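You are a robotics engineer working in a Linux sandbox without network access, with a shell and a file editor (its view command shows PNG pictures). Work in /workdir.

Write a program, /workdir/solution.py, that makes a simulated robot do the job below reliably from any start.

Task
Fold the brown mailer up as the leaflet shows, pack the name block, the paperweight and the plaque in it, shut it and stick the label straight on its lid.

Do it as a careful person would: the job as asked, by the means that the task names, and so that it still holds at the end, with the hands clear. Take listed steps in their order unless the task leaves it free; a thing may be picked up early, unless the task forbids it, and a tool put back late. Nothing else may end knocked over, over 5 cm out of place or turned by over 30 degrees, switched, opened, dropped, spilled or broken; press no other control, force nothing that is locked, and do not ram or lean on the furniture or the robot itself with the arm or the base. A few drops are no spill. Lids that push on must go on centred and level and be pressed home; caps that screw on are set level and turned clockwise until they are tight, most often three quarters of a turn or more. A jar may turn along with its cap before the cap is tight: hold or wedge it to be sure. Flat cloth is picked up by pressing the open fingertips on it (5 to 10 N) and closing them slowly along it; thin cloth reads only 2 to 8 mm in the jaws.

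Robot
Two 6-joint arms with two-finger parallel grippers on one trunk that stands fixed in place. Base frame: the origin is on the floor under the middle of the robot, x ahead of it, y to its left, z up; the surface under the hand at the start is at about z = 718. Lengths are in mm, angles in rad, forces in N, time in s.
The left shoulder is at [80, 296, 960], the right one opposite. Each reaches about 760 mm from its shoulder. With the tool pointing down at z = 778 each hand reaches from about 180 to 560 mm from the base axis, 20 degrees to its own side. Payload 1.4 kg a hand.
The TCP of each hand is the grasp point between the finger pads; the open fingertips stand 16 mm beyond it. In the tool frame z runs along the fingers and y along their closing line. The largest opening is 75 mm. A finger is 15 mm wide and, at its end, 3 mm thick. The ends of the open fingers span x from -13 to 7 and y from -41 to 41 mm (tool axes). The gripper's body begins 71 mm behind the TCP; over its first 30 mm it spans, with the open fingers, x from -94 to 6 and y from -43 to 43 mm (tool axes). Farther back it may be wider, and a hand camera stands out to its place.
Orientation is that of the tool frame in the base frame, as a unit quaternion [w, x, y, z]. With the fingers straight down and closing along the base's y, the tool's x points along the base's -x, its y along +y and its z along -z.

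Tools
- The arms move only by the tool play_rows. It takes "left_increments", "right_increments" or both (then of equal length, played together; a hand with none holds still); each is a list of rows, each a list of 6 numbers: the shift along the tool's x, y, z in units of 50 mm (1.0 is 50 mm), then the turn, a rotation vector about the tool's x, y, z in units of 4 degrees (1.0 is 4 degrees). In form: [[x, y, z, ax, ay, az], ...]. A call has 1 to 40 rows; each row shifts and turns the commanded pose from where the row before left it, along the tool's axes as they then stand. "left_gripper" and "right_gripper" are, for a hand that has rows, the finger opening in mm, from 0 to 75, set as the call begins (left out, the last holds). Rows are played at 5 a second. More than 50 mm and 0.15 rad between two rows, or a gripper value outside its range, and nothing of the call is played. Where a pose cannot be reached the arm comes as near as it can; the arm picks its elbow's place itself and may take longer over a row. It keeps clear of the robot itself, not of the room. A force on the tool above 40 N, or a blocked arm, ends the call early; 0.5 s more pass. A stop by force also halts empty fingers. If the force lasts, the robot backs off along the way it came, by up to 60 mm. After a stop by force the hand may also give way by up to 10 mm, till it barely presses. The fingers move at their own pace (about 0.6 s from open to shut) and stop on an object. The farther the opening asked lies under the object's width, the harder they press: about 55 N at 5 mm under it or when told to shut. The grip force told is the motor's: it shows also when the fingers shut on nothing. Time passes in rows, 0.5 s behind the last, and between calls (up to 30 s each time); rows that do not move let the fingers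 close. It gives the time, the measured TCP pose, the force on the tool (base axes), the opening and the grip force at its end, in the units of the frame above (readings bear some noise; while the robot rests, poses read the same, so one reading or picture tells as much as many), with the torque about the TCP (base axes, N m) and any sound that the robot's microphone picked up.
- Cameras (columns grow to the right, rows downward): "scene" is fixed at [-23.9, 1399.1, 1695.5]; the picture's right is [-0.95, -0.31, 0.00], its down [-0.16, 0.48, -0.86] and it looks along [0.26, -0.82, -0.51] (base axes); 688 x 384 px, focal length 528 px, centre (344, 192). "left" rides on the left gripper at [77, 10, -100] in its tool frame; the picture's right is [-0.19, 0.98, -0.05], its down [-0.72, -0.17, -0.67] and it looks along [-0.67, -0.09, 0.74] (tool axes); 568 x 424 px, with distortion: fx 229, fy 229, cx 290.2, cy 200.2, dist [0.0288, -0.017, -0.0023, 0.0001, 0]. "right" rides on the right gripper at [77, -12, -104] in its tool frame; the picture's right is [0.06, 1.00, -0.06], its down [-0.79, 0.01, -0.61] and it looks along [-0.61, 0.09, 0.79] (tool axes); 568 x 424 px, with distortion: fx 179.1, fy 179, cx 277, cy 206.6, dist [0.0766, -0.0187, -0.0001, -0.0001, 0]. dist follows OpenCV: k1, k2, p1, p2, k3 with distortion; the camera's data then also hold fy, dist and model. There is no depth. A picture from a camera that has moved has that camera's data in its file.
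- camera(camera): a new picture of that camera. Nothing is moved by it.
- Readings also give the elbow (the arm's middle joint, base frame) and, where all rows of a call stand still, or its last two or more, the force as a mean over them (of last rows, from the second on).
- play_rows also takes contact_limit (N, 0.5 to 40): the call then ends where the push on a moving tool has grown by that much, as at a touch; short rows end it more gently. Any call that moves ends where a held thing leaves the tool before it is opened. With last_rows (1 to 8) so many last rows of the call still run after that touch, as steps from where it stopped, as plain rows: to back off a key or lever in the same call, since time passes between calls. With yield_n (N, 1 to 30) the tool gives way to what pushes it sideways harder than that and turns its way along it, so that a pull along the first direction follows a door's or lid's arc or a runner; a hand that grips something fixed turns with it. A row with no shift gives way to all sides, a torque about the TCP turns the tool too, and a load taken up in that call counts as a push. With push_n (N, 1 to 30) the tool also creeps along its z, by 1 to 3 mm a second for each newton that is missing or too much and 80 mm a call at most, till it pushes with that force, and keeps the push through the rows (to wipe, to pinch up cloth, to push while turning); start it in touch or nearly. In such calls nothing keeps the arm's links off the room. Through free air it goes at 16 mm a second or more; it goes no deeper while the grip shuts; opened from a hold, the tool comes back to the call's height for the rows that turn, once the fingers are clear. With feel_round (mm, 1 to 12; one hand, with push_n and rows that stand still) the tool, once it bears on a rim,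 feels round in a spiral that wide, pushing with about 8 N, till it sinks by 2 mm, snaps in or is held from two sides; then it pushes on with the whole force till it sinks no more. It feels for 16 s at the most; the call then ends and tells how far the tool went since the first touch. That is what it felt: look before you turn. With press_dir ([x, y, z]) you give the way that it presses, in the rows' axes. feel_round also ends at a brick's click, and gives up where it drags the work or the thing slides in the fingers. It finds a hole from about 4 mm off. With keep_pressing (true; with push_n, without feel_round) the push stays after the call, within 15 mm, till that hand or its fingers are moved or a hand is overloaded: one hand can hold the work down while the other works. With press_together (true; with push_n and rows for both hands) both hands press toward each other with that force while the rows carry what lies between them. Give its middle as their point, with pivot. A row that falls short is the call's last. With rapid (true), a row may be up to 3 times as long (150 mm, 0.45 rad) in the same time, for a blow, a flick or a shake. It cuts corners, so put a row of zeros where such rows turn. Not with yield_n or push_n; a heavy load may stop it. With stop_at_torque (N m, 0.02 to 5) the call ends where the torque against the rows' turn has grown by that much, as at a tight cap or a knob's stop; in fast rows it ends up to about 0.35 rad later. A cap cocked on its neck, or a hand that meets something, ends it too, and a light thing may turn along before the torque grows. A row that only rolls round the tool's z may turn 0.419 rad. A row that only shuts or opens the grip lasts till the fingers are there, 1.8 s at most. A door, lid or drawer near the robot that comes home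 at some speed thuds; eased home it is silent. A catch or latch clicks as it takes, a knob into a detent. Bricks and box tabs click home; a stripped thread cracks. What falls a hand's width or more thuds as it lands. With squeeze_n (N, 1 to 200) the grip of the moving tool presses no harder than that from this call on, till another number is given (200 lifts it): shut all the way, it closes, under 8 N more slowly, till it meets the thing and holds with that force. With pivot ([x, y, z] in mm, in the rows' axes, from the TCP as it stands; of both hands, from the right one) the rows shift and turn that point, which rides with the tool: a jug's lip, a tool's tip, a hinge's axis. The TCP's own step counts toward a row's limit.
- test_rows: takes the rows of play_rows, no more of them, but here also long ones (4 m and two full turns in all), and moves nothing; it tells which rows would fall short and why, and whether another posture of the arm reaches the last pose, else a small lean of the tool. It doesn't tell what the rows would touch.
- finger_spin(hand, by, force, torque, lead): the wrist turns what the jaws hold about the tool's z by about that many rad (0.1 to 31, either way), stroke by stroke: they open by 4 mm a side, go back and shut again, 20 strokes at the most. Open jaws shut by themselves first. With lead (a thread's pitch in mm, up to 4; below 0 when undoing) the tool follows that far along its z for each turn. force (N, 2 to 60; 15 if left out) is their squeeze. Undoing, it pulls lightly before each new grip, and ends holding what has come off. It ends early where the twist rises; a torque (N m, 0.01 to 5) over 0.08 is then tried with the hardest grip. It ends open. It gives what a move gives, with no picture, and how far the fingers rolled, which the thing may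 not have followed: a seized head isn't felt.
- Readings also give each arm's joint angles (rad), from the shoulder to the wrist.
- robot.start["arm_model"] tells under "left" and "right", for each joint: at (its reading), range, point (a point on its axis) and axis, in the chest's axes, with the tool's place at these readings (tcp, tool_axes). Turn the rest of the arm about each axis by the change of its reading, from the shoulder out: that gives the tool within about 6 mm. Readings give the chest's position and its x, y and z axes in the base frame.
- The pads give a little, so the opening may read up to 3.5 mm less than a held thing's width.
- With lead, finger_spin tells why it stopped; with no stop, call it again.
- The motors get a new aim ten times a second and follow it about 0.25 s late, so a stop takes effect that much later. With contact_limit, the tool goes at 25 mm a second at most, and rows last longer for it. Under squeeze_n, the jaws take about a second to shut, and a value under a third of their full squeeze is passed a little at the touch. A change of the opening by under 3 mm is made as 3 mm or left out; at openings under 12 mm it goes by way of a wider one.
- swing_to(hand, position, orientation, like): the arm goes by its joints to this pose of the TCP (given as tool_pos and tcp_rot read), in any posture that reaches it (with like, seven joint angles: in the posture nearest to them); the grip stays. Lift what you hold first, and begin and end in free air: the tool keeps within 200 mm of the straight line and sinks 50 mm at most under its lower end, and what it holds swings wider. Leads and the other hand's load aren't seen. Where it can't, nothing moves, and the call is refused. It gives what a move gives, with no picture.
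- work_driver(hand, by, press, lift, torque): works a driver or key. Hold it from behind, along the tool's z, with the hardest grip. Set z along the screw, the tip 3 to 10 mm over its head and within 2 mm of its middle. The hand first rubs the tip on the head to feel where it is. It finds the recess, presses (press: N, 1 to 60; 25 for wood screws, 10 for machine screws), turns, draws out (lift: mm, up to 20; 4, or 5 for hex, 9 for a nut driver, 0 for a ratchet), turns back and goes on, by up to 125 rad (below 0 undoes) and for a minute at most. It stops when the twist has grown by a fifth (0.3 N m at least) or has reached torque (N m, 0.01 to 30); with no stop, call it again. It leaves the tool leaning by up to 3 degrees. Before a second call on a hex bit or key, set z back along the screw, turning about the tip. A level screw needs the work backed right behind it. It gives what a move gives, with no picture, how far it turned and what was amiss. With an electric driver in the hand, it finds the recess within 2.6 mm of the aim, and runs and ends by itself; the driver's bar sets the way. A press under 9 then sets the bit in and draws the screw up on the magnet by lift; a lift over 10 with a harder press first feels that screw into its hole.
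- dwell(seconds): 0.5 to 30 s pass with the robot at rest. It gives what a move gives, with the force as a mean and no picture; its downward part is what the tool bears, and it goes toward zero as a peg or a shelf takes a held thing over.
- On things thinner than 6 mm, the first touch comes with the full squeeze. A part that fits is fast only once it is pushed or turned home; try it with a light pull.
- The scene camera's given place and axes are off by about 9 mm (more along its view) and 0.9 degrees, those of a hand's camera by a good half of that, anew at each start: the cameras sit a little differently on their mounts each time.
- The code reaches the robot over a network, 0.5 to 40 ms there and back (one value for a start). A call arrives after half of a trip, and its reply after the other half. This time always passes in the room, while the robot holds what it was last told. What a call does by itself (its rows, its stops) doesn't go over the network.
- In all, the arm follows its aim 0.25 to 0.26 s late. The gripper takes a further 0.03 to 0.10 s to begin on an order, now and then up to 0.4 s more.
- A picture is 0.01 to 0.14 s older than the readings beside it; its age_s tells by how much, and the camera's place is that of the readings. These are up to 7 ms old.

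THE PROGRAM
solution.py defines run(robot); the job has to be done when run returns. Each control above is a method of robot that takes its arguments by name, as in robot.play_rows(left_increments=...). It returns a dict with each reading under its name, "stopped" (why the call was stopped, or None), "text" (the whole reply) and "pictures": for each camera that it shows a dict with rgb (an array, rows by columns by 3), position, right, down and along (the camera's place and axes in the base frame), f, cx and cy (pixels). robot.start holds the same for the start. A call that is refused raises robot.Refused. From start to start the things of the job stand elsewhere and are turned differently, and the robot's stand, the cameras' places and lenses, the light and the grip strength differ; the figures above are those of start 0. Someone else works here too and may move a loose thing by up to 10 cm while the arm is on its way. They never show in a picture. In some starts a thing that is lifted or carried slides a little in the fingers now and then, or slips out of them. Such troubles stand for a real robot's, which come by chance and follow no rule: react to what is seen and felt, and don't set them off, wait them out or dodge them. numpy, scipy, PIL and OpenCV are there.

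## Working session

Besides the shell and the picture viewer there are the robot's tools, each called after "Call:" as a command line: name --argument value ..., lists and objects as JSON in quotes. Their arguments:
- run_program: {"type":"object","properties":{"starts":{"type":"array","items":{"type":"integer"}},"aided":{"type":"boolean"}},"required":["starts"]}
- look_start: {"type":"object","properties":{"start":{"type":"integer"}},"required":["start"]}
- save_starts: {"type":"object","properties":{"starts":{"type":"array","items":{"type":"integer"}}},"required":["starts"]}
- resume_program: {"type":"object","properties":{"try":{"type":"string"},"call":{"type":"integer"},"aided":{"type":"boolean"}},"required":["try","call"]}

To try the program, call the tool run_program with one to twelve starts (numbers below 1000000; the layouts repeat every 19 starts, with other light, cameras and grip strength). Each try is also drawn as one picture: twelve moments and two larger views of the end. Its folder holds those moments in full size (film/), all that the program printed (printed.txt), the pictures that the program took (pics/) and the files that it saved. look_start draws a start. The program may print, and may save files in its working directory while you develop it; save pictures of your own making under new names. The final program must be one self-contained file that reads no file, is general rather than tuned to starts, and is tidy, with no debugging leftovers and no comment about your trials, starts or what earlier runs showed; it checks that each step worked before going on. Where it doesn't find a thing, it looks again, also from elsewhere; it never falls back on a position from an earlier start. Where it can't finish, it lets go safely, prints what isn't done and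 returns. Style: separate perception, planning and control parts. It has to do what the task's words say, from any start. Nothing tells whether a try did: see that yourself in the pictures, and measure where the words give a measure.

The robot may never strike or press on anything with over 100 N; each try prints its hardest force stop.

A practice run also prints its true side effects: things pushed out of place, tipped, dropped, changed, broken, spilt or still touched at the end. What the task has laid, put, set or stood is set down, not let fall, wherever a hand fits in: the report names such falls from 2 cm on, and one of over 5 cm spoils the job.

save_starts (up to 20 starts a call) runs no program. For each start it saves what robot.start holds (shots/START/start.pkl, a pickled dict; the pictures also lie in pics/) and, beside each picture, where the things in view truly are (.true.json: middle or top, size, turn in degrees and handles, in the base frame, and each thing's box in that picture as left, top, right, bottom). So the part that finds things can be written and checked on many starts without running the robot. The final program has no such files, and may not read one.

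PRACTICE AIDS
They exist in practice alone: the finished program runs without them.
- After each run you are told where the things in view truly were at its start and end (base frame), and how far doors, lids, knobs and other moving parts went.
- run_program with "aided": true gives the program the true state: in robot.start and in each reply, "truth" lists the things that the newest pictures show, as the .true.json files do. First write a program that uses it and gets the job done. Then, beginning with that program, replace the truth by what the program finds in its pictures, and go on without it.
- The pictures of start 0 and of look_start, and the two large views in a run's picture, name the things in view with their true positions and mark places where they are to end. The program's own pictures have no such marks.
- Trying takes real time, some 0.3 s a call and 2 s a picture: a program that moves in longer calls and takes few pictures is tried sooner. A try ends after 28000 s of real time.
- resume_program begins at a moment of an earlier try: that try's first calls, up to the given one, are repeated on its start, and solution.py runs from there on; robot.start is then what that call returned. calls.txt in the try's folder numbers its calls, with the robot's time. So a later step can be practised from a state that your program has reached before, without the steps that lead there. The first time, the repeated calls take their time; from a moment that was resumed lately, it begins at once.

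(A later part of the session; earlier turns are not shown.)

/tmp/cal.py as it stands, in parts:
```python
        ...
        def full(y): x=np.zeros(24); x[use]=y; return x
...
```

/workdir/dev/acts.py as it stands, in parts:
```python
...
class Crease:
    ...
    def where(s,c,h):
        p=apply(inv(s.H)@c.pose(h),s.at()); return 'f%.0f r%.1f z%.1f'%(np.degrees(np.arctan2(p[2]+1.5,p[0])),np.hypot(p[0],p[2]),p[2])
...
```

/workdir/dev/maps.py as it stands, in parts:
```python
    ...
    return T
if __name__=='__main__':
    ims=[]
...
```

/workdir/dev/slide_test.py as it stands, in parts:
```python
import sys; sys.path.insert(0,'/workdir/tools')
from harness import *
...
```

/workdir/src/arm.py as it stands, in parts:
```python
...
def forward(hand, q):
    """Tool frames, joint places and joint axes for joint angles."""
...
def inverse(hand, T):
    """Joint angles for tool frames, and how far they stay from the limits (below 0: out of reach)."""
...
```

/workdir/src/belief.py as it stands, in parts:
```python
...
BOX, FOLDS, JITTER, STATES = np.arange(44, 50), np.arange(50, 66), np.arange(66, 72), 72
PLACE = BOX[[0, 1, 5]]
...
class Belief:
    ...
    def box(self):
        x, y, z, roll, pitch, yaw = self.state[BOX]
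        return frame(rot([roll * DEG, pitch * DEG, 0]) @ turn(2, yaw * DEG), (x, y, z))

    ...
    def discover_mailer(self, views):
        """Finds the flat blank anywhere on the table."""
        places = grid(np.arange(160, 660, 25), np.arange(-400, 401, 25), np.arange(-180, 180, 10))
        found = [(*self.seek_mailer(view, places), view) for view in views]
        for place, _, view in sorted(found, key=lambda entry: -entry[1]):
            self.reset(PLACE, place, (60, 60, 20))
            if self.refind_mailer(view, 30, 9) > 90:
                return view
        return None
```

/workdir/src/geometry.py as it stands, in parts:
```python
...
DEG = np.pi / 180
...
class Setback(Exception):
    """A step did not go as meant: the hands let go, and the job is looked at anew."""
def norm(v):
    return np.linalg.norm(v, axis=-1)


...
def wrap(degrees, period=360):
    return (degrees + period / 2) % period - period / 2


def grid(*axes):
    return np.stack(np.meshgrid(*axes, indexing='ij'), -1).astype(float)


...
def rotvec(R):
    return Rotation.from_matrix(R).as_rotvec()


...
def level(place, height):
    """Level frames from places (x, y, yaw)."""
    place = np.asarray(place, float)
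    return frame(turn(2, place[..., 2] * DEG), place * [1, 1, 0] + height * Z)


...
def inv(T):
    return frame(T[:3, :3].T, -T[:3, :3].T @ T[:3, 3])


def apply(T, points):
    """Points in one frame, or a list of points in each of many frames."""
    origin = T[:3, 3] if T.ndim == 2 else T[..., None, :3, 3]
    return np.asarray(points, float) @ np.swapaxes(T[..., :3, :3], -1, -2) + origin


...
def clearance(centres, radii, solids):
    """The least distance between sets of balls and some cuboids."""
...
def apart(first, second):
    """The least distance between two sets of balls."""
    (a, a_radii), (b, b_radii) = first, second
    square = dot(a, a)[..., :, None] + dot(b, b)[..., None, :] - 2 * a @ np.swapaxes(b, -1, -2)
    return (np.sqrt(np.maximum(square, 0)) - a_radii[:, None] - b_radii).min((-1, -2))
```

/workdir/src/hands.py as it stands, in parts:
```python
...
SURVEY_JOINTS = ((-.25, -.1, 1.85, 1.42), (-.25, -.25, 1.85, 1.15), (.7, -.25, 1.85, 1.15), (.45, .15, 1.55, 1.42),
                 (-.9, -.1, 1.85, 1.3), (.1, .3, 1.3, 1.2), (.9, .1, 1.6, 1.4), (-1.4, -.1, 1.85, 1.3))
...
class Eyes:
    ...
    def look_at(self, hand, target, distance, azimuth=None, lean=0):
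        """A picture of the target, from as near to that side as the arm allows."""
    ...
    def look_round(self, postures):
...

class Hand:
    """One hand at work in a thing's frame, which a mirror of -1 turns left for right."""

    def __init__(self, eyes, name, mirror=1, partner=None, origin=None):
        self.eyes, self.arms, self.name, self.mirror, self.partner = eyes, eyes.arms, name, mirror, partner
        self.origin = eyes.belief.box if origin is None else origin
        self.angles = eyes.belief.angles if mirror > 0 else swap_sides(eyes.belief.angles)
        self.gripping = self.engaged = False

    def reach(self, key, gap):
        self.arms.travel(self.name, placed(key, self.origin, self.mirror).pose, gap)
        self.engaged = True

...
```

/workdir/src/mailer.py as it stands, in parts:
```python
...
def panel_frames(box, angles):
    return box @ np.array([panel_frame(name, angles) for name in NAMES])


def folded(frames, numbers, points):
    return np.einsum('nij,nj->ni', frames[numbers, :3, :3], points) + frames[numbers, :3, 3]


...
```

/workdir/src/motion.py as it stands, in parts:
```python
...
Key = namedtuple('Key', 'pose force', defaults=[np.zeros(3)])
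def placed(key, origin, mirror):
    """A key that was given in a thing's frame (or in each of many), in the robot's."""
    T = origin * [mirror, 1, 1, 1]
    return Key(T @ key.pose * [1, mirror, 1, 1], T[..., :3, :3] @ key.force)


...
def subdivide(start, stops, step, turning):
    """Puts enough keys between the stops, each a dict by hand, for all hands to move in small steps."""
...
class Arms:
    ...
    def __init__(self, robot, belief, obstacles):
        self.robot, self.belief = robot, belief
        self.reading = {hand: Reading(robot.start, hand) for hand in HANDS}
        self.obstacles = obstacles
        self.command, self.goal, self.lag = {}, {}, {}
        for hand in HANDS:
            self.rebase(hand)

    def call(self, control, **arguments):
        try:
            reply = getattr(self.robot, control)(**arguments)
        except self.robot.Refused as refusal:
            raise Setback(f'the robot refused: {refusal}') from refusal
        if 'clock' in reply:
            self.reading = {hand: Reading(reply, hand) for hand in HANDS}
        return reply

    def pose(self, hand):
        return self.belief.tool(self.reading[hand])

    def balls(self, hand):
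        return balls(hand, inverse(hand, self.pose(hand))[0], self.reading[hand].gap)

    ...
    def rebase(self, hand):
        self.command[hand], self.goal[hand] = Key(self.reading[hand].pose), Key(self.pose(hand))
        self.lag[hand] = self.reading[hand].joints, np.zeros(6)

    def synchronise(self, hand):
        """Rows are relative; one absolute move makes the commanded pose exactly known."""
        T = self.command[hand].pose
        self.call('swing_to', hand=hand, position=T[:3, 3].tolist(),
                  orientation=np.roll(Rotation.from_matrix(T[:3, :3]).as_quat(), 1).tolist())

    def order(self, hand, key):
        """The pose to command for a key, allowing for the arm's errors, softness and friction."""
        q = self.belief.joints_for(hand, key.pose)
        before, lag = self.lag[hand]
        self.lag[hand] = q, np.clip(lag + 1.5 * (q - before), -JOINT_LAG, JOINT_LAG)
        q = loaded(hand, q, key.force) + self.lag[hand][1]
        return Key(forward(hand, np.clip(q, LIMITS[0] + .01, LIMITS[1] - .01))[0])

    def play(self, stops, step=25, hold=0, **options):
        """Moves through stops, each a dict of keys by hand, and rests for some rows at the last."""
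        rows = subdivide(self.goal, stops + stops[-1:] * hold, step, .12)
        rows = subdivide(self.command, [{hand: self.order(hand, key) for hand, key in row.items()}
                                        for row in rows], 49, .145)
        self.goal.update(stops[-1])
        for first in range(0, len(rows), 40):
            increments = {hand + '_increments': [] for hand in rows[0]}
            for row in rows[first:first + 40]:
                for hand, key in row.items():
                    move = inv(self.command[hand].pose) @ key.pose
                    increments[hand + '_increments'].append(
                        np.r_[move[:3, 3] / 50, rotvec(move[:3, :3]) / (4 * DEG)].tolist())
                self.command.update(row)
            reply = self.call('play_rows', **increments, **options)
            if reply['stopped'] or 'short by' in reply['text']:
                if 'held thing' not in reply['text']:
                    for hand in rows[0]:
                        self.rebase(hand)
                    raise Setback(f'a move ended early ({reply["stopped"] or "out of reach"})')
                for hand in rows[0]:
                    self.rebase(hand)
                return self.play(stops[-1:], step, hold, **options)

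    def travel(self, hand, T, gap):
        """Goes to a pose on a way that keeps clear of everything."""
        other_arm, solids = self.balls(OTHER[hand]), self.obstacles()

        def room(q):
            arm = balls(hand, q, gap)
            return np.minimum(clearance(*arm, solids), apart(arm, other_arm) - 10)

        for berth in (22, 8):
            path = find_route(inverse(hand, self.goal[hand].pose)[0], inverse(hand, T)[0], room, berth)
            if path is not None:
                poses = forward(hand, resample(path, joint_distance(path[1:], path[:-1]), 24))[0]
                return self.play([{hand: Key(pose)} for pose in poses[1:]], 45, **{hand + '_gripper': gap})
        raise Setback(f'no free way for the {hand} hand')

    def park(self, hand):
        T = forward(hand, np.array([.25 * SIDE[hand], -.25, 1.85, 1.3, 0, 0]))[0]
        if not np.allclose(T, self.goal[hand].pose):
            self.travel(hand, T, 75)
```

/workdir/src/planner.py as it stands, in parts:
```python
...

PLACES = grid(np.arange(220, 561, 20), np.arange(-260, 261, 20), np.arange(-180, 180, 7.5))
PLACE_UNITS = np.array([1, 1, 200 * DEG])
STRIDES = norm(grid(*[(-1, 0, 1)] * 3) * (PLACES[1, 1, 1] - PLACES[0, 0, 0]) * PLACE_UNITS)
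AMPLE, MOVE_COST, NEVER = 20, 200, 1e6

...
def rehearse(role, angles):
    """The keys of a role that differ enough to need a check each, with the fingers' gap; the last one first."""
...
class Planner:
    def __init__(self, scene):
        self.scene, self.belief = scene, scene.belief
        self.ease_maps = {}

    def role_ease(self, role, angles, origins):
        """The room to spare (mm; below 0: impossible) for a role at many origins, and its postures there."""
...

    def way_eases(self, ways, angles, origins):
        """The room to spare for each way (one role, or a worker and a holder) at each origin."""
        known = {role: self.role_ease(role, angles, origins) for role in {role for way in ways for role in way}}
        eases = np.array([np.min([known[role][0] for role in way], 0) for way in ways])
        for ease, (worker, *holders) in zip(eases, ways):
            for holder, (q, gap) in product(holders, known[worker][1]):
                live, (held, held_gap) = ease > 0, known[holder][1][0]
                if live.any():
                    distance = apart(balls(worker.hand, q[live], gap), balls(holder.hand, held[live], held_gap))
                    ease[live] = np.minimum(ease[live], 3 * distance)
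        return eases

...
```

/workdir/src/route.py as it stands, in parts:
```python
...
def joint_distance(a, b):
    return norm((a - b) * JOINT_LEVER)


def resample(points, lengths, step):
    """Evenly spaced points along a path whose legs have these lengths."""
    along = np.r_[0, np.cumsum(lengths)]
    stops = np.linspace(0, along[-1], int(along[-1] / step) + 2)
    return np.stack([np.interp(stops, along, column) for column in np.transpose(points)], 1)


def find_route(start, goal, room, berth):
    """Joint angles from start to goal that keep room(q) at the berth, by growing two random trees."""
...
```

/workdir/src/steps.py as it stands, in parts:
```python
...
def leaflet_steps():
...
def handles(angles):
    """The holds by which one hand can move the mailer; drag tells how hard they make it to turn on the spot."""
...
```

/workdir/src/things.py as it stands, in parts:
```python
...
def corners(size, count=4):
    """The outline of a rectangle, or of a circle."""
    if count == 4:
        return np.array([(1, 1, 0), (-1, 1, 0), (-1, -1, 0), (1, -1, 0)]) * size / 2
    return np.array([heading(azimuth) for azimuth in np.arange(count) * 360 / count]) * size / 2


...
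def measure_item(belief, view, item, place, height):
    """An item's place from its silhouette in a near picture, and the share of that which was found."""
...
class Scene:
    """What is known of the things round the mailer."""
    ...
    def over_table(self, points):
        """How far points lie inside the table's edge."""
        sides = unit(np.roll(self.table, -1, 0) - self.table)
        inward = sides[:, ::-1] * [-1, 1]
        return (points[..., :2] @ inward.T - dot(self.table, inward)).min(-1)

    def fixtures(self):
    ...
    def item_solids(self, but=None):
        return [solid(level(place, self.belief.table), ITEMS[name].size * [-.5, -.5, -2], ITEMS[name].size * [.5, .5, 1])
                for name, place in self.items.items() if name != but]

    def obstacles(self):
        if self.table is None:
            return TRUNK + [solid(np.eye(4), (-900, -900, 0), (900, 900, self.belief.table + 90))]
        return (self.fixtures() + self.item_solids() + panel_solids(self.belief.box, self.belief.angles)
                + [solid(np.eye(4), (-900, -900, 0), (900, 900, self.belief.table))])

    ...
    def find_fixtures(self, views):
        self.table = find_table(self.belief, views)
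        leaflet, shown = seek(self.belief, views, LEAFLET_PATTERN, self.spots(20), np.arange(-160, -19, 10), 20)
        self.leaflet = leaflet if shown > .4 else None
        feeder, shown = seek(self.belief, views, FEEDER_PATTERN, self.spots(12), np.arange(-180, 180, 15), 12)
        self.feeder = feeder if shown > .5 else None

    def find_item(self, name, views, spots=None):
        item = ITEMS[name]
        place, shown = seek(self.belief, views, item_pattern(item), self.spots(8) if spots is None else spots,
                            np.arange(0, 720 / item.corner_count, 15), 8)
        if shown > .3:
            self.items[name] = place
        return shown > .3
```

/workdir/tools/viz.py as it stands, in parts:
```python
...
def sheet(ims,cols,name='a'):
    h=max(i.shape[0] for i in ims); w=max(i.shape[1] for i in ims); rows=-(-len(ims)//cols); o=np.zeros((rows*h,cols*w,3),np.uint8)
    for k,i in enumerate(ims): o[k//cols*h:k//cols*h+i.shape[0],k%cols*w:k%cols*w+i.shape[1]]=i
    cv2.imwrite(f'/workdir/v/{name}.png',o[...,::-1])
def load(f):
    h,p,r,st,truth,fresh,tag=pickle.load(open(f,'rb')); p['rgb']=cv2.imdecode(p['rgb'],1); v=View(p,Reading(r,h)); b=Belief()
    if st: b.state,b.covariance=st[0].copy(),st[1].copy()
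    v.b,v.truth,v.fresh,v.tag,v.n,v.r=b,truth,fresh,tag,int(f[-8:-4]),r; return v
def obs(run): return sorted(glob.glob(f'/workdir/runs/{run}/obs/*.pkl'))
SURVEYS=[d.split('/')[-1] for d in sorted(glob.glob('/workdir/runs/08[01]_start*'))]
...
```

View /workdir/v/a.png

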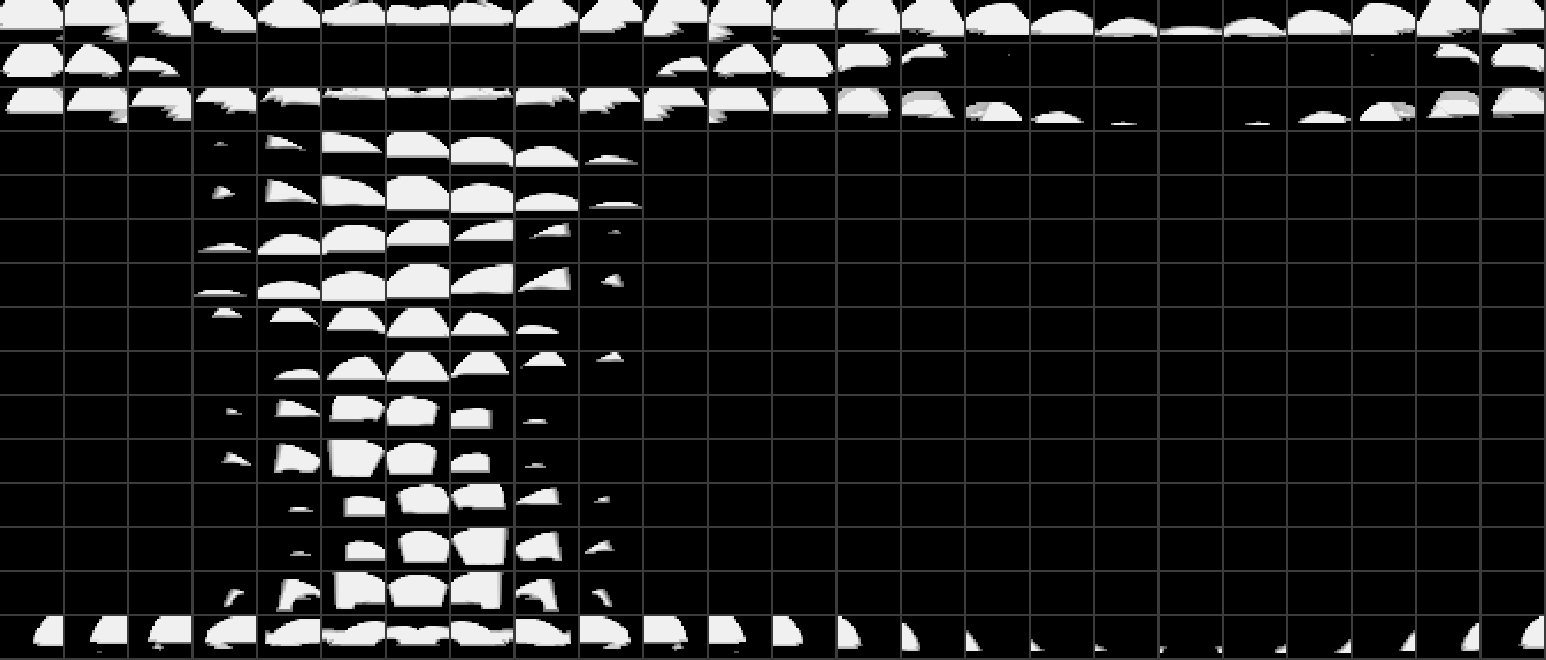

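```bash
cd /workdir && python3 - <<'E'
s=open('/workdir/src/motion.py').read()
a=s.index('    def play('); b=s.index('    def park(')
s=s[:a]+'''    def play(self, stops, step=25, hold=0, **options):
        """Moves through stops, each a dict of keys by hand, and rests for some rows at the last."""
        rows = [{hand: self.order(hand, key) for hand, key in row.items()}
                for row in subdivide(self.goal, stops + stops[-1:] * hold, step, .12)]
        self.goal.update(stops[-1])
        while rows := subdivide(self.command, rows, 49, .145):
            increments = {hand + '_increments': [] for hand in rows[0]}
            for row in rows[:40]:
                for hand, key in row.items():
                    move = inv(self.command[hand].pose) @ key.pose
                    increments[hand + '_increments'].append(
                        np.r_[move[:3, 3] / 50, rotvec(move[:3, :3]) / (4 * DEG)].tolist())
                self.command.update(row)
            reply = self.call('play_rows', **increments, **options)
            let_go = re.search(r'row (\\d+).*held thing', reply['text'])
            if let_go and not any(hand in self.loads for hand in rows[0]):
                rows = rows[min(int(let_go[1]), len(rows)) - 1:]
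                self.command.update(rows[0])
                for hand in rows[0]:
                    self.synchronise(hand)
            elif reply['stopped'] or 'short by' in reply['text']:
                for hand in rows[0]:
                    self.rebase(hand)
                raise Setback(f'a move ended early ({reply["stopped"] or "out of reach"})')
            else:
                rows = rows[40:]

    def travel(self, hand, T, gap=None):
        """Goes to a pose on a way that keeps the arm and its load clear of everything."""
        other_arm, solids = self.balls(OTHER[hand]), self.obstacles()
        grip = {} if gap is None else {hand + '_gripper': gap}

        def room(q):
            arm = balls(hand, q, self.reading[hand].gap if gap is None else gap)
            least = np.minimum(clearance(*arm, solids), apart(arm, other_arm) - 10)
            if hand in self.loads:
                least = np.minimum(least, clearance(apply(forward(hand, q)[0], self.loads[hand]), 0, solids))
            return least

        for berth in (20, 8):
            path = find_route(inverse(hand, self.goal[hand].pose)[0], inverse(hand, T)[0], room, berth)
            if path is not None:
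                poses = forward(hand, resample(path, joint_distance(path[1:], path[:-1]), 24))[0]
                return self.play([{hand: Key(pose)} for pose in poses[1:]], 45, **grip)
        raise Setback(f'no free way for the {hand} hand')

'''+s[b:]
s=s.replace("self.command, self.goal, self.lag = {}, {}, {}","self.command, self.goal, self.lag, self.loads = {}, {}, {}, {}\n        self.clicks = 0")
s=s.replace("        if 'clock' in reply:","        self.clicks += reply['text'].count('click')\n        if 'clock' in reply:")
open('/workdir/src/motion.py','w').write(s)
s=open('/workdir/src/geometry.py').read()
open('/workdir/src/geometry.py','w').write('import re\n'+s)

s=open('/workdir/src/hands.py').read()
s=s.replace("    def reach(self, key, gap):","    def reach(self, key, gap=None):")
s=s.replace('''

class Hand:''','''
    def locate_item(self, name, hand):
        """Finds an item anew: where it last was, or else anywhere."""
        view = self.look_at(hand, level(self.scene.items[name], self.belief.table)[:3, 3], 230)
        if not (view and self.spot_item(name, view, 130)) and not any(
                self.scene.find_item(name, self.look_round(some)) for some in (SURVEY_JOINTS[:4], SURVEY_JOINTS[4:])):
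            raise Setback(f'the {name} is nowhere to be seen')

    def spot_item(self, name, view, reach):
        steps = np.arange(-reach, reach + 1, 8)
        if not self.scene.find_item(name, [view], self.scene.items[name][:2] + grid(steps, steps)):
            return False
        self.scene.items[name], _ = measure_item(self.belief, view, ITEMS[name], self.scene.items[name],
                                                 self.belief.table)
        return True


class Hand:''')
open('/workdir/src/hands.py','w').write(s)

s=open('/workdir/src/planner.py').read()
s=s.replace("np.arange(-180, 180, 7.5))","np.arange(-180, 180, 10))").replace("def reach(self, key, gap):","def reach(self, key, gap=None):")
a=s.index('    def way_eases(')
s=s[:a]+'''    def way_eases(self, ways, angles, origins, enough=np.inf):
        """The room to spare for each way (one role, or a worker and a holder) at each origin."""
        known = {role: self.role_ease(role, angles, origins) for role in {role for way in ways for role in way}}
        eases = np.array([np.min([known[role][0] for role in way], 0) for way in ways])
        served = np.zeros(len(origins), bool)
        for ease, (worker, *holders) in zip(eases, ways):
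            ease[served] = 0
            for holder, (q, gap) in product(holders, known[worker][1]):
                live, (held, held_gap) = ease > 0, known[holder][1][0]
                if live.any():
                    distance = apart(balls(worker.hand, q[live], gap), balls(holder.hand, held[live], held_gap))
                    ease[live] = np.minimum(ease[live], 3 * distance)
            served |= ease > enough
        return eases

    def best_way(self, ways, tried):
        """The easiest way as things stand now, or None; ways that have been tried count for less."""
        eases = self.way_eases(ways, self.belief.angles, self.belief.box[None])[:, 0]
        merit = np.where(eases > 0, eases - [6 * tried[way] for way in ways], -NEVER)
        return ways[merit.argmax()] if eases.max() > 0 else None

    def mailer_rim(self, places, angles):
        points = folded(panel_frames(np.eye(4), angles), EDGE_PANEL, EDGE_POINT)[EDGE_BEYOND < 0]
        return apply(level(places, self.belief.box[2, 3]), points[::4])

    def maps(self, step, angles):
        """For all places: the mailer's distance from fixtures and from falling, and whether the step is easy."""
        if step.name not in self.known_maps:
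            boxes = level(PLACES, self.belief.box[2, 3])
            room = np.minimum(clearance(self.mailer_rim(PLACES, angles), 0, self.scene.fixtures()),
                              self.scene.over_table(apply(boxes, corners(np.array([150, 90, 0])))).min(-1))
            easy = room > 10
            easy[room > 10] = self.way_eases(step.ways, angles, boxes[room > 10], 6).max(0) > 6
            self.known_maps[step.name] = room, easy
        return self.known_maps[step.name]

    def mailer_path(self, steps):
        """Places from the present one to one that suits the first step and, as far as may be, the others."""
        angles, stages = self.belief.angles, []
        for step in steps:
            stages.append(self.maps(step, angles))
            angles = {**angles, **step.result}
        rim_points = self.mailer_rim(PLACES, self.belief.angles)
        crowding = sum(clearance(rim_points, 0, [item]) < 15 for item in self.scene.item_solids())
        ahead = np.zeros(PLACES.shape[:3])
        for room, easy in reversed(stages):
            doubt = 1 - ndimage.uniform_filter(easy.astype(float), 3, mode=('constant', 'constant', 'wrap'))
            there = ahead + np.where(easy, 300 * doubt + 2 * np.clip(35 - room, 0, None), NEVER)
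            toll = 25 * crowding + 10 * np.clip(20 - room, 0, None) + 1
            toll[[0, -1]] = toll[:, [0, -1]] = NEVER
            via = there
            for _ in range(40):
                via = np.minimum(via, ndimage.grey_erosion(via + toll, structure=-STRIDES, mode='wrap'))
            ahead = np.minimum(there, via + MOVE_COST) - there.min()
        if not stages[0][1].any():
            raise Setback(f'there is no room to {steps[0].name}')
        return self.descend(via, toll)

    def descend(self, cost, toll):
        start = self.belief.state[PLACE]
        offsets = PLACES - start
        offsets[..., 2] = wrap(offsets[..., 2])
        cell = np.array(np.unravel_index(norm(offsets * PLACE_UNITS).argmin(), cost.shape))
        path, moves = [start + offsets[tuple(cell)]], NEIGHBOURS.reshape(-1, 3).astype(int)
        while True:
            around = tuple(((cell + moves) % cost.shape).T)
            onward = (cost + toll)[around] + STRIDES.ravel()
            if onward.min() > cost[tuple(cell)] + .01:
                break
            cell = (cell + moves[onward.argmin()]) % cost.shape
            path.append(path[-1] + moves[onward.argmin()] * PLACE_STEP)
        path = np.array([start, *path[1:-1], path[-1]])
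        path[1:-1] = (path[:-2] + path[1:-1] + path[2:]) / 3
        return resample(path, norm(np.diff(path, axis=0) * PLACE_UNITS), 12)

    def best_handle(self, path, tried):
        """The hold by which the mailer gets farthest along a path, and that part of the path."""
        boxes, angles = level(path, self.belief.box[2, 3]), self.belief.angles
        options = []
        for number, handle in enumerate(handles(angles)):
            ease = self.role_ease(handle.role, angles, boxes)[0]
            count = np.r_[ease > 3, False].argmin()
            if count > 1:
                tips = placed(rehearse(handle.role, angles)[0][0], boxes[:count], handle.role.mirror).pose[:, :3, 3]
                twist = handle.drag * abs(np.diff(path[:count, 2])) * DEG
                grip = np.minimum(1, (norm(np.diff(tips, axis=0)) + 1) / (twist + 1)).sum()
                options.append((grip * .6 ** tried[number] + ease[:count].min() / AMPLE, number, handle, count))
        if not options:
            raise Setback('neither hand can move the mailer')
        _, number, handle, count = max(options, key=lambda option: option[0])
        tried[number] += 1
        return handle, path[:count]

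    def items_in_the_way(self, way, path):
        """The loose things that the hands or the mailer would touch."""
        angles, boxes = self.belief.angles, level(path, self.belief.box[2, 3])
        swept = [balls(role.hand, q, gap) for role in way for q, gap in self.role_ease(role, angles, boxes)[1]]
        names = []
        for name, item in zip(self.scene.items, self.scene.item_solids()):
            distances = clearance(self.mailer_rim(path, angles), 0, [item])
            if distances.min() < min(distances[0] - 5, 8) or min(clearance(*arm, [item]).min() for arm in swept) < 5:
                names.append(name)
        return names
'''
s=s.replace("self.ease_maps = {}","self.known_maps = {}")
s=s.replace('''PLACE_UNITS = np.array([1, 1, 200 * DEG])
STRIDES = norm(grid(*[(-1, 0, 1)] * 3) * (PLACES[1, 1, 1] - PLACES[0, 0, 0]) * PLACE_UNITS)
''','''PLACE_STEP, PLACE_UNITS = PLACES[1, 1, 1] - PLACES[0, 0, 0], np.array([1, 1, 200 * DEG])
NEIGHBOURS = grid(*[(-1, 0, 1)] * 3)
STRIDES = norm(NEIGHBOURS * PLACE_STEP * PLACE_UNITS)
''')
open('/workdir/src/planner.py','w').write(s)
E
cat > tools/t_plan.py <<'E'
import sys,os; sys.path.insert(0,'/workdir/tools')
from viz import *
from planner import *
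def scene(run):
    f=f'/tmp/scene_{run}.pkl'
    if os.path.exists(f): return pickle.load(open(f,'rb'))
    V=[load(f) for f in obs(run)[:19]]; sc=Scene(V[18].b); sc.find_fixtures(V[:8]); [sc.find_item(n,V[:8]) for n in ITEMS]; pickle.dump(sc,open(f,'wb')); return sc
PX=lambda p:np.c_[(700-p[:,1])/3.5,(900-p[:,0])/3.5].astype(np.int32)
def base(sc):
    im=np.full((240,400,3),255,np.uint8); cv2.polylines(im,[PX(sc.table)],True,(0,0,0))
    for T,h in sc.fixtures()+sc.item_solids(): cv2.polylines(im,[cv2.convexHull(PX(apply(T,grid(*[(-1,1)]*3).reshape(-1,3)*h)))],True,(90,90,90))
    return im
if __name__=='__main__':
  ims=[]
  for run in (SURVEYS+['082_start46'])[int(sys.argv[1])::2]:
    sc=scene(run); b=sc.belief; P=Planner(sc); S=leaflet_steps(); im=base(sc); t=time.time(); o=run[4:]; cols=iter([(255,0,0),(0,160,0),(0,0,255),(200,0,200)]*5)
    def dots(c):
        for p in PX(apply(b.box,folded(panel_frames(np.eye(4),b.angles),EDGE_PANEL,EDGE_POINT)[EDGE_BEYOND<0])): im[p[1]:p[1]+1,p[0]:p[0]+1]=c
    dots((200,150,0))
    try:
      for i,s in enumerate(S):
        for k in range(5):
            if P.best_way(s.ways,Counter()): break
            path=P.mailer_path(S[i:]); h,part=P.best_handle(path,Counter()); its=P.items_in_the_way([h.role],part)
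            o+=f' | {i}:{part[-1].round().astype(int).tolist()} {len(part)}/{len(path)} {h.role.hand[0]}{h.drag} {[n[:3] for n in its]}'; b.state[PLACE]=part[-1]; dots(next(cols))
            for n in its: del sc.items[n]
        for n,a in s.result.items(): b.state[FOLDS[HINGES.index(n)]]=a
    except Setback as e: o+=' '+str(e)
    print(o,round(time.time()-t),flush=True); ims.append(im)
  pickle.dump(ims,open(f'/tmp/ims{sys.argv[1]}.pkl','wb'))
E
export OMP_NUM_THREADS=1; (python3 tools/t_plan.py 0 & python3 tools/t_plan.py 1; wait); python3 -c "
import sys; sys.path.insert(0,'/workdir/tools')
from viz import *
sheet(sum([pickle.load(open(f'/tmp/ims{i}.pkl','rb')) for i in (0,1)],[]),4)"
```

```text
start41 | 3:[380, 80, -90] 25/25 l0 ['nam'] 18
start38 | 1:[380, 60, -180] 24/24 l110 ['pap'] | 3:[400, -80, -100] 28/28 r0 [] 27
start40 | 1:[360, 160, -20] 11/11 l180 ['pap'] | 2:[480, 240, -80] 23/23 l110 [] | 5:[420, 220, -90] 8/8 l0 [] there is no room to roll the right side in 17
start39 | 0:[340, 120, -20] 28/28 l180 ['pla', 'pap'] | 3:[420, 60, -90] 24/24 r0 [] 35
start43 | 1:[380, 100, -180] 18/18 r180 [] | 3:[420, 60, -90] 31/31 r0 ['pap'] 29
start42 | 0:[380, 120, -10] 24/24 l110 ['nam'] | 3:[380, 220, -80] 24/24 l0 [] | 7:[380, 60, -90] 16/16 l0 [] 25
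start47 | 1:[380, 80, 0] 39/39 r120 ['nam'] | 3:[420, 60, -90] 34/34 l0 ['pla'] 32
start50 | 1:[440, 100, 170] 10/10 l120 [] | 3:[420, 160, 270] 32/32 l0 ['pla', 'pap'] 20
start44 | 0:[360, 100, -20] 28/28 l180 ['nam', 'pla', 'pap'] | 3:[420, 80, -90] 23/23 l0 [] 37
start52 | 1:[380, 40, -180] 28/28 l110 [] | 3:[400, -100, -100] 28/28 r0 [] 26
start48 | 0:[420, -20, -190] 29/29 r110 ['nam', 'pap'] | 3:[420, 40, -90] 33/33 r0 ['pla'] 42
start56 | 1:[400, -60, -10] 16/16 l120 [] | 3:[400, 80, -90] 28/28 l0 ['pla'] 30
start51 | 0:[340, 180, -20] 37/37 l180 ['pap'] | 3:[420, 180, -80] 20/20 l0 [] | 7:[360, 240, -80] 9/9 l0 ['pla'] | 11:[420, 180, -70] 9/9 l0 [] 24
start54 | 1:[420, -20, -10] 25/25 r120 ['nam', 'pla'] | 3:[420, 60, -90] 26/26 l0 [] 30
start46 | 3:[373, 49, 252] 27/33 l0 [] | 3:[380, 80, 270] 8/8 l0 ['pla'] 18
```

View /workdir/v/a.png

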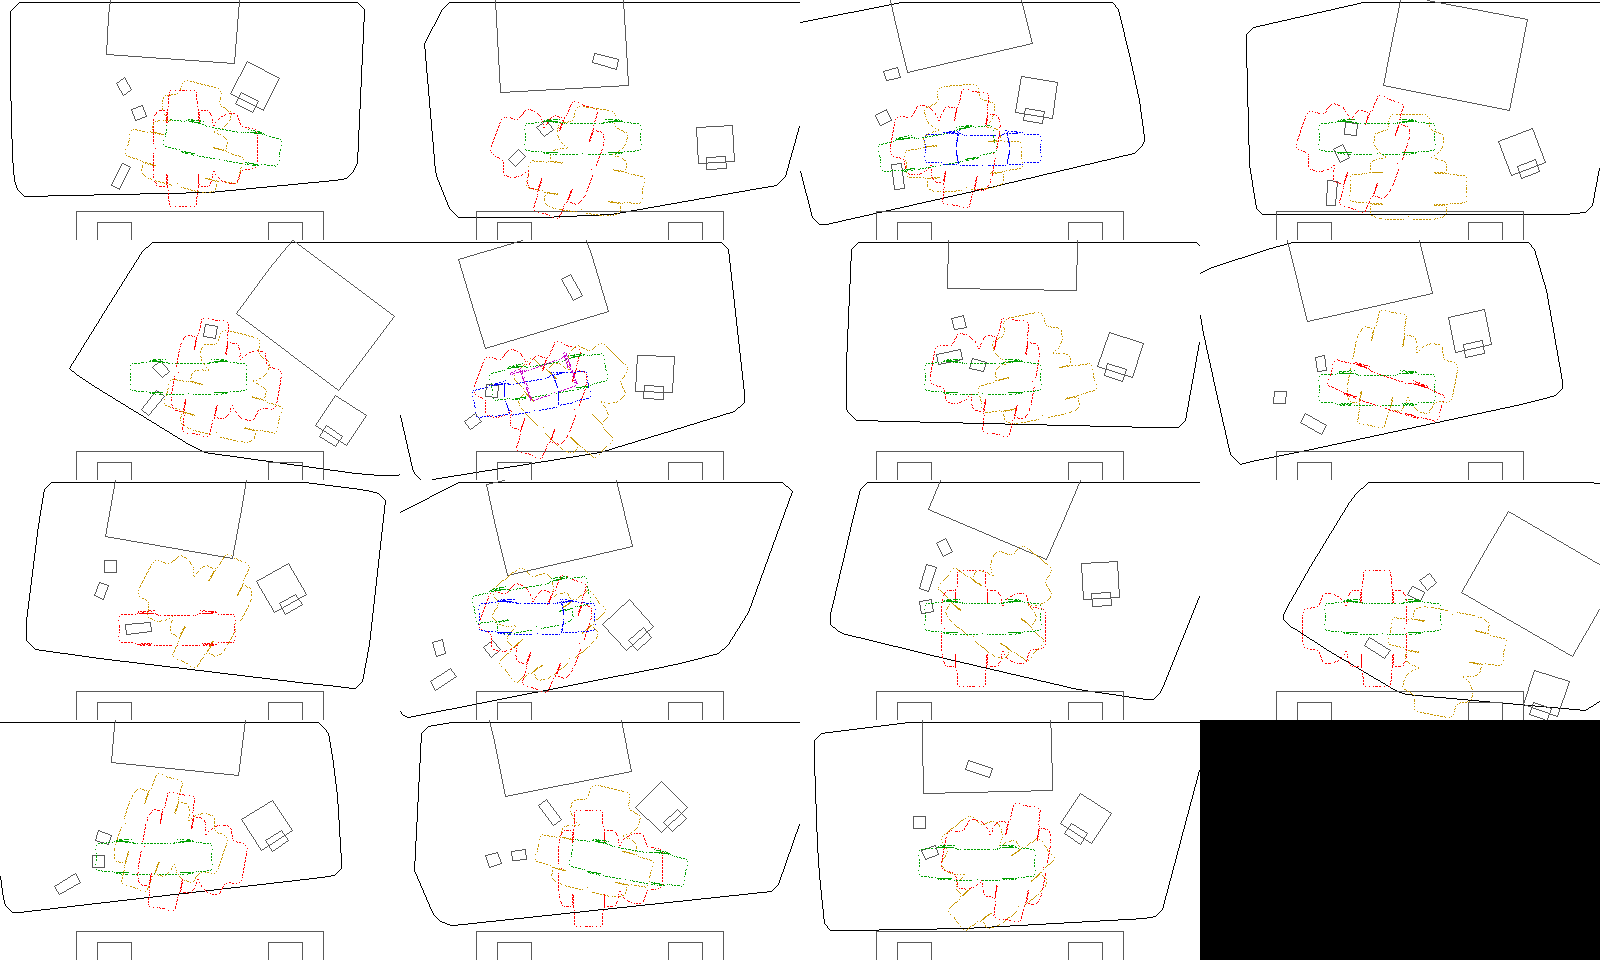

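```bash
cd /workdir; ls; ls src tools dev; wc -l src/*.py; cat src/geometry.py src/arm.py
```

```text
crop.py
dev
mont.py
pics
runs
shots
show_true.py
solution.py
src
start0
tools
v
dev:
__pycache__
acts.py
base.py
ctl.py
est.py
kin.py
layouts.py
maps.py
model.py
search.py
shape.py
slide_test.py

src:
__pycache__
arm.py
belief.py
folds.py
geometry.py
hands.py
mailer.py
motion.py
planner.py
route.py
sight.py
steps.py
things.py

tools:
__pycache__
harness.py
t_close.py
t_plan.py
viz.py
   96 src/arm.py
  195 src/belief.py
  254 src/folds.py
  131 src/geometry.py
  176 src/hands.py
  121 src/mailer.py
  131 src/motion.py
  177 src/planner.py
   56 src/route.py
  122 src/sight.py
   86 src/steps.py
  211 src/things.py
 1756 total
import re
from collections import Counter, namedtuple
from itertools import product

import cv2
import numpy as np
from scipy import ndimage, optimize, special
from scipy.spatial.transform import Rotation

# ======================================================================================================
# Geometry (mm, N; angles in degrees, but joint angles and rotation vectors in rad)
# ======================================================================================================

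DEG = np.pi / 180
X, Y, Z = np.eye(3)


class Setback(Exception):
    """A step did not go as meant: the hands let go, and the job is looked at anew."""


def norm(v):
    return np.linalg.norm(v, axis=-1)


def unit(v):
    return np.asarray(v, float) / (norm(v)[..., None] + 1e-12)


def dot(a, b):
    return (a * b).sum(-1)


def wrap(degrees, period=360):
    return (degrees + period / 2) % period - period / 2


def grid(*axes):
    return np.stack(np.meshgrid(*axes, indexing='ij'), -1).astype(float)


def heading(azimuth):
    return np.array([np.cos(azimuth * DEG), np.sin(azimuth * DEG), 0])


def turn(axis, angle):
    """Rotation matrices about coordinate axis 0, 1 or 2."""
    R = np.zeros(np.shape(angle) + (3, 3))
    i, j = (axis + 1) % 3, (axis + 2) % 3
    R[..., axis, axis] = 1
    R[..., i, i] = R[..., j, j] = np.cos(angle)
    R[..., j, i], R[..., i, j] = np.sin(angle), -np.sin(angle)
    return R


def rot(vector):
    return cv2.Rodrigues(np.asarray(vector, float))[0]


def rotvec(R):
    return Rotation.from_matrix(R).as_rotvec()


def axes(z, x):
    """The rotation with this z axis and its x axis as near to x as may be."""
    y = unit(np.cross(z, x))
    return np.column_stack([np.cross(y, unit(z)), y, unit(z)])


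def frame(R, p=(0, 0, 0)):
    T = np.zeros(np.broadcast_shapes(np.shape(R)[:-2], np.shape(p)[:-1]) + (4, 4))
    T[..., :3, :3], T[..., :3, 3], T[..., 3, 3] = R, p, 1
    return T


def shift(x, y, z):
    return frame(np.eye(3), (x, y, z))


def level(place, height):
    """Level frames from places (x, y, yaw)."""
    place = np.asarray(place, float)
    return frame(turn(2, place[..., 2] * DEG), place * [1, 1, 0] + height * Z)


def place_of(T):
    return np.array([T[0, 3], T[1, 3], np.arctan2(T[1, 0], T[0, 0]) / DEG])


def about(point, axis, degrees):
    R = rot(unit(axis) * degrees * DEG)
    return frame(R, point - R @ point)


def inv(T):
    return frame(T[:3, :3].T, -T[:3, :3].T @ T[:3, 3])


def apply(T, points):
    """Points in one frame, or a list of points in each of many frames."""
    origin = T[:3, 3] if T.ndim == 2 else T[..., None, :3, 3]
    return np.asarray(points, float) @ np.swapaxes(T[..., :3, :3], -1, -2) + origin


def nudged(T, twist):
    return frame(rot(twist[3:]) @ T[:3, :3], T[:3, 3] + twist[:3])


def blend(A, B, share):
    return nudged(A, share * np.r_[B[:3, 3] - A[:3, 3], rotvec(B[:3, :3] @ A[:3, :3].T)])


def solid(T, low, high):
    """A cuboid, as the frame of its middle and its half sizes."""
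    return T @ shift(*np.add(low, high) / 2), np.subtract(high, low) / 2


def clearance(centres, radii, solids):
    """The least distance between sets of balls and some cuboids."""
    least = np.full(centres.shape[:-2], 1e3)
    for T, half in solids:
        out = abs((centres - T[:3, 3]) @ T[:3, :3]) - half
        least = np.minimum(least, (norm(np.maximum(out, 0)) + np.minimum(out.max(-1), 0) - radii).min(-1))
    return least


def apart(first, second):
    """The least distance between two sets of balls."""
    (a, a_radii), (b, b_radii) = first, second
    square = dot(a, a)[..., :, None] + dot(b, b)[..., None, :] - 2 * a @ np.swapaxes(b, -1, -2)
    return (np.sqrt(np.maximum(square, 0)) - a_radii[:, None] - b_radii).min((-1, -2))
from geometry import *

# ======================================================================================================
# Model of the robot
# ======================================================================================================

HANDS = ('left', 'right')
SIDE = {'left': 1, 'right': -1}
OTHER = {'left': 'right', 'right': 'left'}
SHOULDER = {hand: np.array([60, 300 * SIDE[hand], 960.]) for hand in HANDS}
LIMITS = np.array([[-2.5, -1.535, .28, -1.535, -1.535, -2.059], [2.5, 2.059, 3.05, 1.535, 1.535, 2.059]])
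UPPER_ARM, FOREARM, CRANK, WRIST = 264, np.hypot(60, 245), np.arctan2(60, 245), 74
WRIST_TO_TCP = np.array([44, 0, 166.3])
JOINT_LEVER = np.array([450, 450, 350, 250, 200, 130.])
JOINT_STIFFNESS = np.array([290, 280, 225, 13.2, 13.2, 13.2]) * 1e3
JOINT_LAG = np.array([.002, .002, .002, .009, .009, .009])
FINGER_BALLS = np.array([(1, 1.5, 10, 6), (-6, 2, -4, 11), (-4, 5, -24, 11), (-26, 5, -26, 12),
                         (-8, 10, -50, 15), (-40, 10, -52, 17), (-74, 10, -58, 18)])
HAND_BALLS = np.array([(x, y, -88, 31) for x in (-21, -67) for y in (-20, 20)]
                      + [(-44, 0, -125, 36), (-44, 0, -166, 36), (35, 0, -111, 16), (82, 0, -110, 24)])
TRUNK = [solid(np.eye(4), (-200, -432, 790), (160, 432, 862)),
         solid(np.eye(4), (0, -360, 860), (120, -240, 1000)),
         solid(np.eye(4), (0, 240, 860), (120, 360, 1000))]


def fingertip(offset=0):
    """A point of the fingers' ends, this far along their closing line."""
    return np.array([1, offset, 16.])


def leaning(toward, by, camera):
    """A tool that points down with its camera toward one azimuth, then leans its wrist toward another."""
    return rot(by * DEG * heading(toward + 90)) @ axes(-Z, heading(camera))


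def tool_at(point, R, offset=0):
    return frame(R, point - R @ fingertip(offset))


def forward(hand, q):
    """Tool frames, joint places and joint axes for joint angles."""
    base = turn(2, q[..., 0])
    places = [SHOULDER[hand] + reach * base[..., 0] for reach in (0, 20)]
    for length, pitch in ((UPPER_ARM, q[..., 1]), (FOREARM, q[..., 1] + q[..., 2] - CRANK),
                          (WRIST, q[..., 1:4].sum(-1))):
        link = base @ turn(1, pitch)
        places.append(places[-1] + length * link[..., 2])
    R = link @ turn(0, q[..., 4]) @ turn(2, q[..., 5])
    return (frame(R, places[-1] + R @ WRIST_TO_TCP), np.stack(places + places[-1:], -2),
            np.stack([base[..., 2]] + 3 * [base[..., 1]] + [link[..., 0], R[..., 2]], -2))


def inverse(hand, T):
    """Joint angles for tool frames, and how far they stay from the limits (below 0: out of reach)."""
    wrist = T[..., :3, 3] - T[..., :3, :3] @ WRIST_TO_TCP - SHOULDER[hand]
    azimuth = np.arctan2(wrist[..., 1], wrist[..., 0])
    R = turn(2, -azimuth) @ T[..., :3, :3]
    pitch = np.arctan2(R[..., 0, 2], R[..., 2, 2]) % (2 * np.pi)
    out, up = norm(wrist[..., :2]) - 20 - WRIST * np.sin(pitch), wrist[..., 2] - WRIST * np.cos(pitch)
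    stretch = (out ** 2 + up ** 2 - UPPER_ARM ** 2 - FOREARM ** 2) / (2 * UPPER_ARM * FOREARM)
    bend = np.arccos(np.clip(stretch, -1, 1))
    rise = np.arctan2(out, up) - np.arctan2(FOREARM * np.sin(bend), UPPER_ARM + FOREARM * np.cos(bend))
    q = np.stack([azimuth, rise, bend + CRANK, pitch - rise - bend - CRANK,
                  -np.arcsin(np.clip(R[..., 1, 2], -1, 1)), np.arctan2(R[..., 1, 0], R[..., 1, 1])], -1)
    return q, np.minimum(np.minimum(q - LIMITS[0], LIMITS[1] - q).min(-1), 2 * (.99 - stretch))


def loaded(hand, q, force):
    """The joint angles to ask for, so that the soft arm rests at q and its fingertips exert the force."""
    T, places, joint_axes = forward(hand, q)
    tip = T[..., :3, :3] @ fingertip() + T[..., :3, 3]
    return q + dot(np.cross(joint_axes, tip[..., None, :] - places), force[..., None, :]) / JOINT_STIFFNESS


def balls(hand, q, gap):
    """Centres and radii of balls that cover the fingers, the hand and the forearm."""
    T, places, joint_axes = forward(hand, q)
    finger = FINGER_BALLS + [0, gap / 2, 0, 0]
    tool = np.vstack([finger, finger * [1, -1, 1, 1], HAND_BALLS])
    elbow, knuckle, wrist = (places[..., i, :] for i in (2, 3, 4))
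    arm = [wrist - 66 * joint_axes[..., 4, :], (wrist + knuckle) / 2 - 34 * joint_axes[..., 4, :]]
    arm += [knuckle + share * (elbow - knuckle) for share in (0, .25, .5, .75, 1)]
    return (np.concatenate([apply(T, tool[:, :3]), np.stack(arm, -2)], -2),
            np.r_[tool[:, 3], 37, 28, 48, 36, 36, 45, 55])


class Reading:
    """What the motors of one arm tell."""

    def __init__(self, reply, hand):
        w, *xyz = reply[hand + '_tcp_rot']
        self.hand = hand
        self.pose = frame(Rotation.from_quat([*xyz, w]).as_matrix(), reply[hand + '_tool_pos'])
        self.joints = inverse(hand, self.pose)[0]
        self.gap = reply[hand + '_finger_gap']
        self.force = np.array(reply[hand + '_ft_force'])
```

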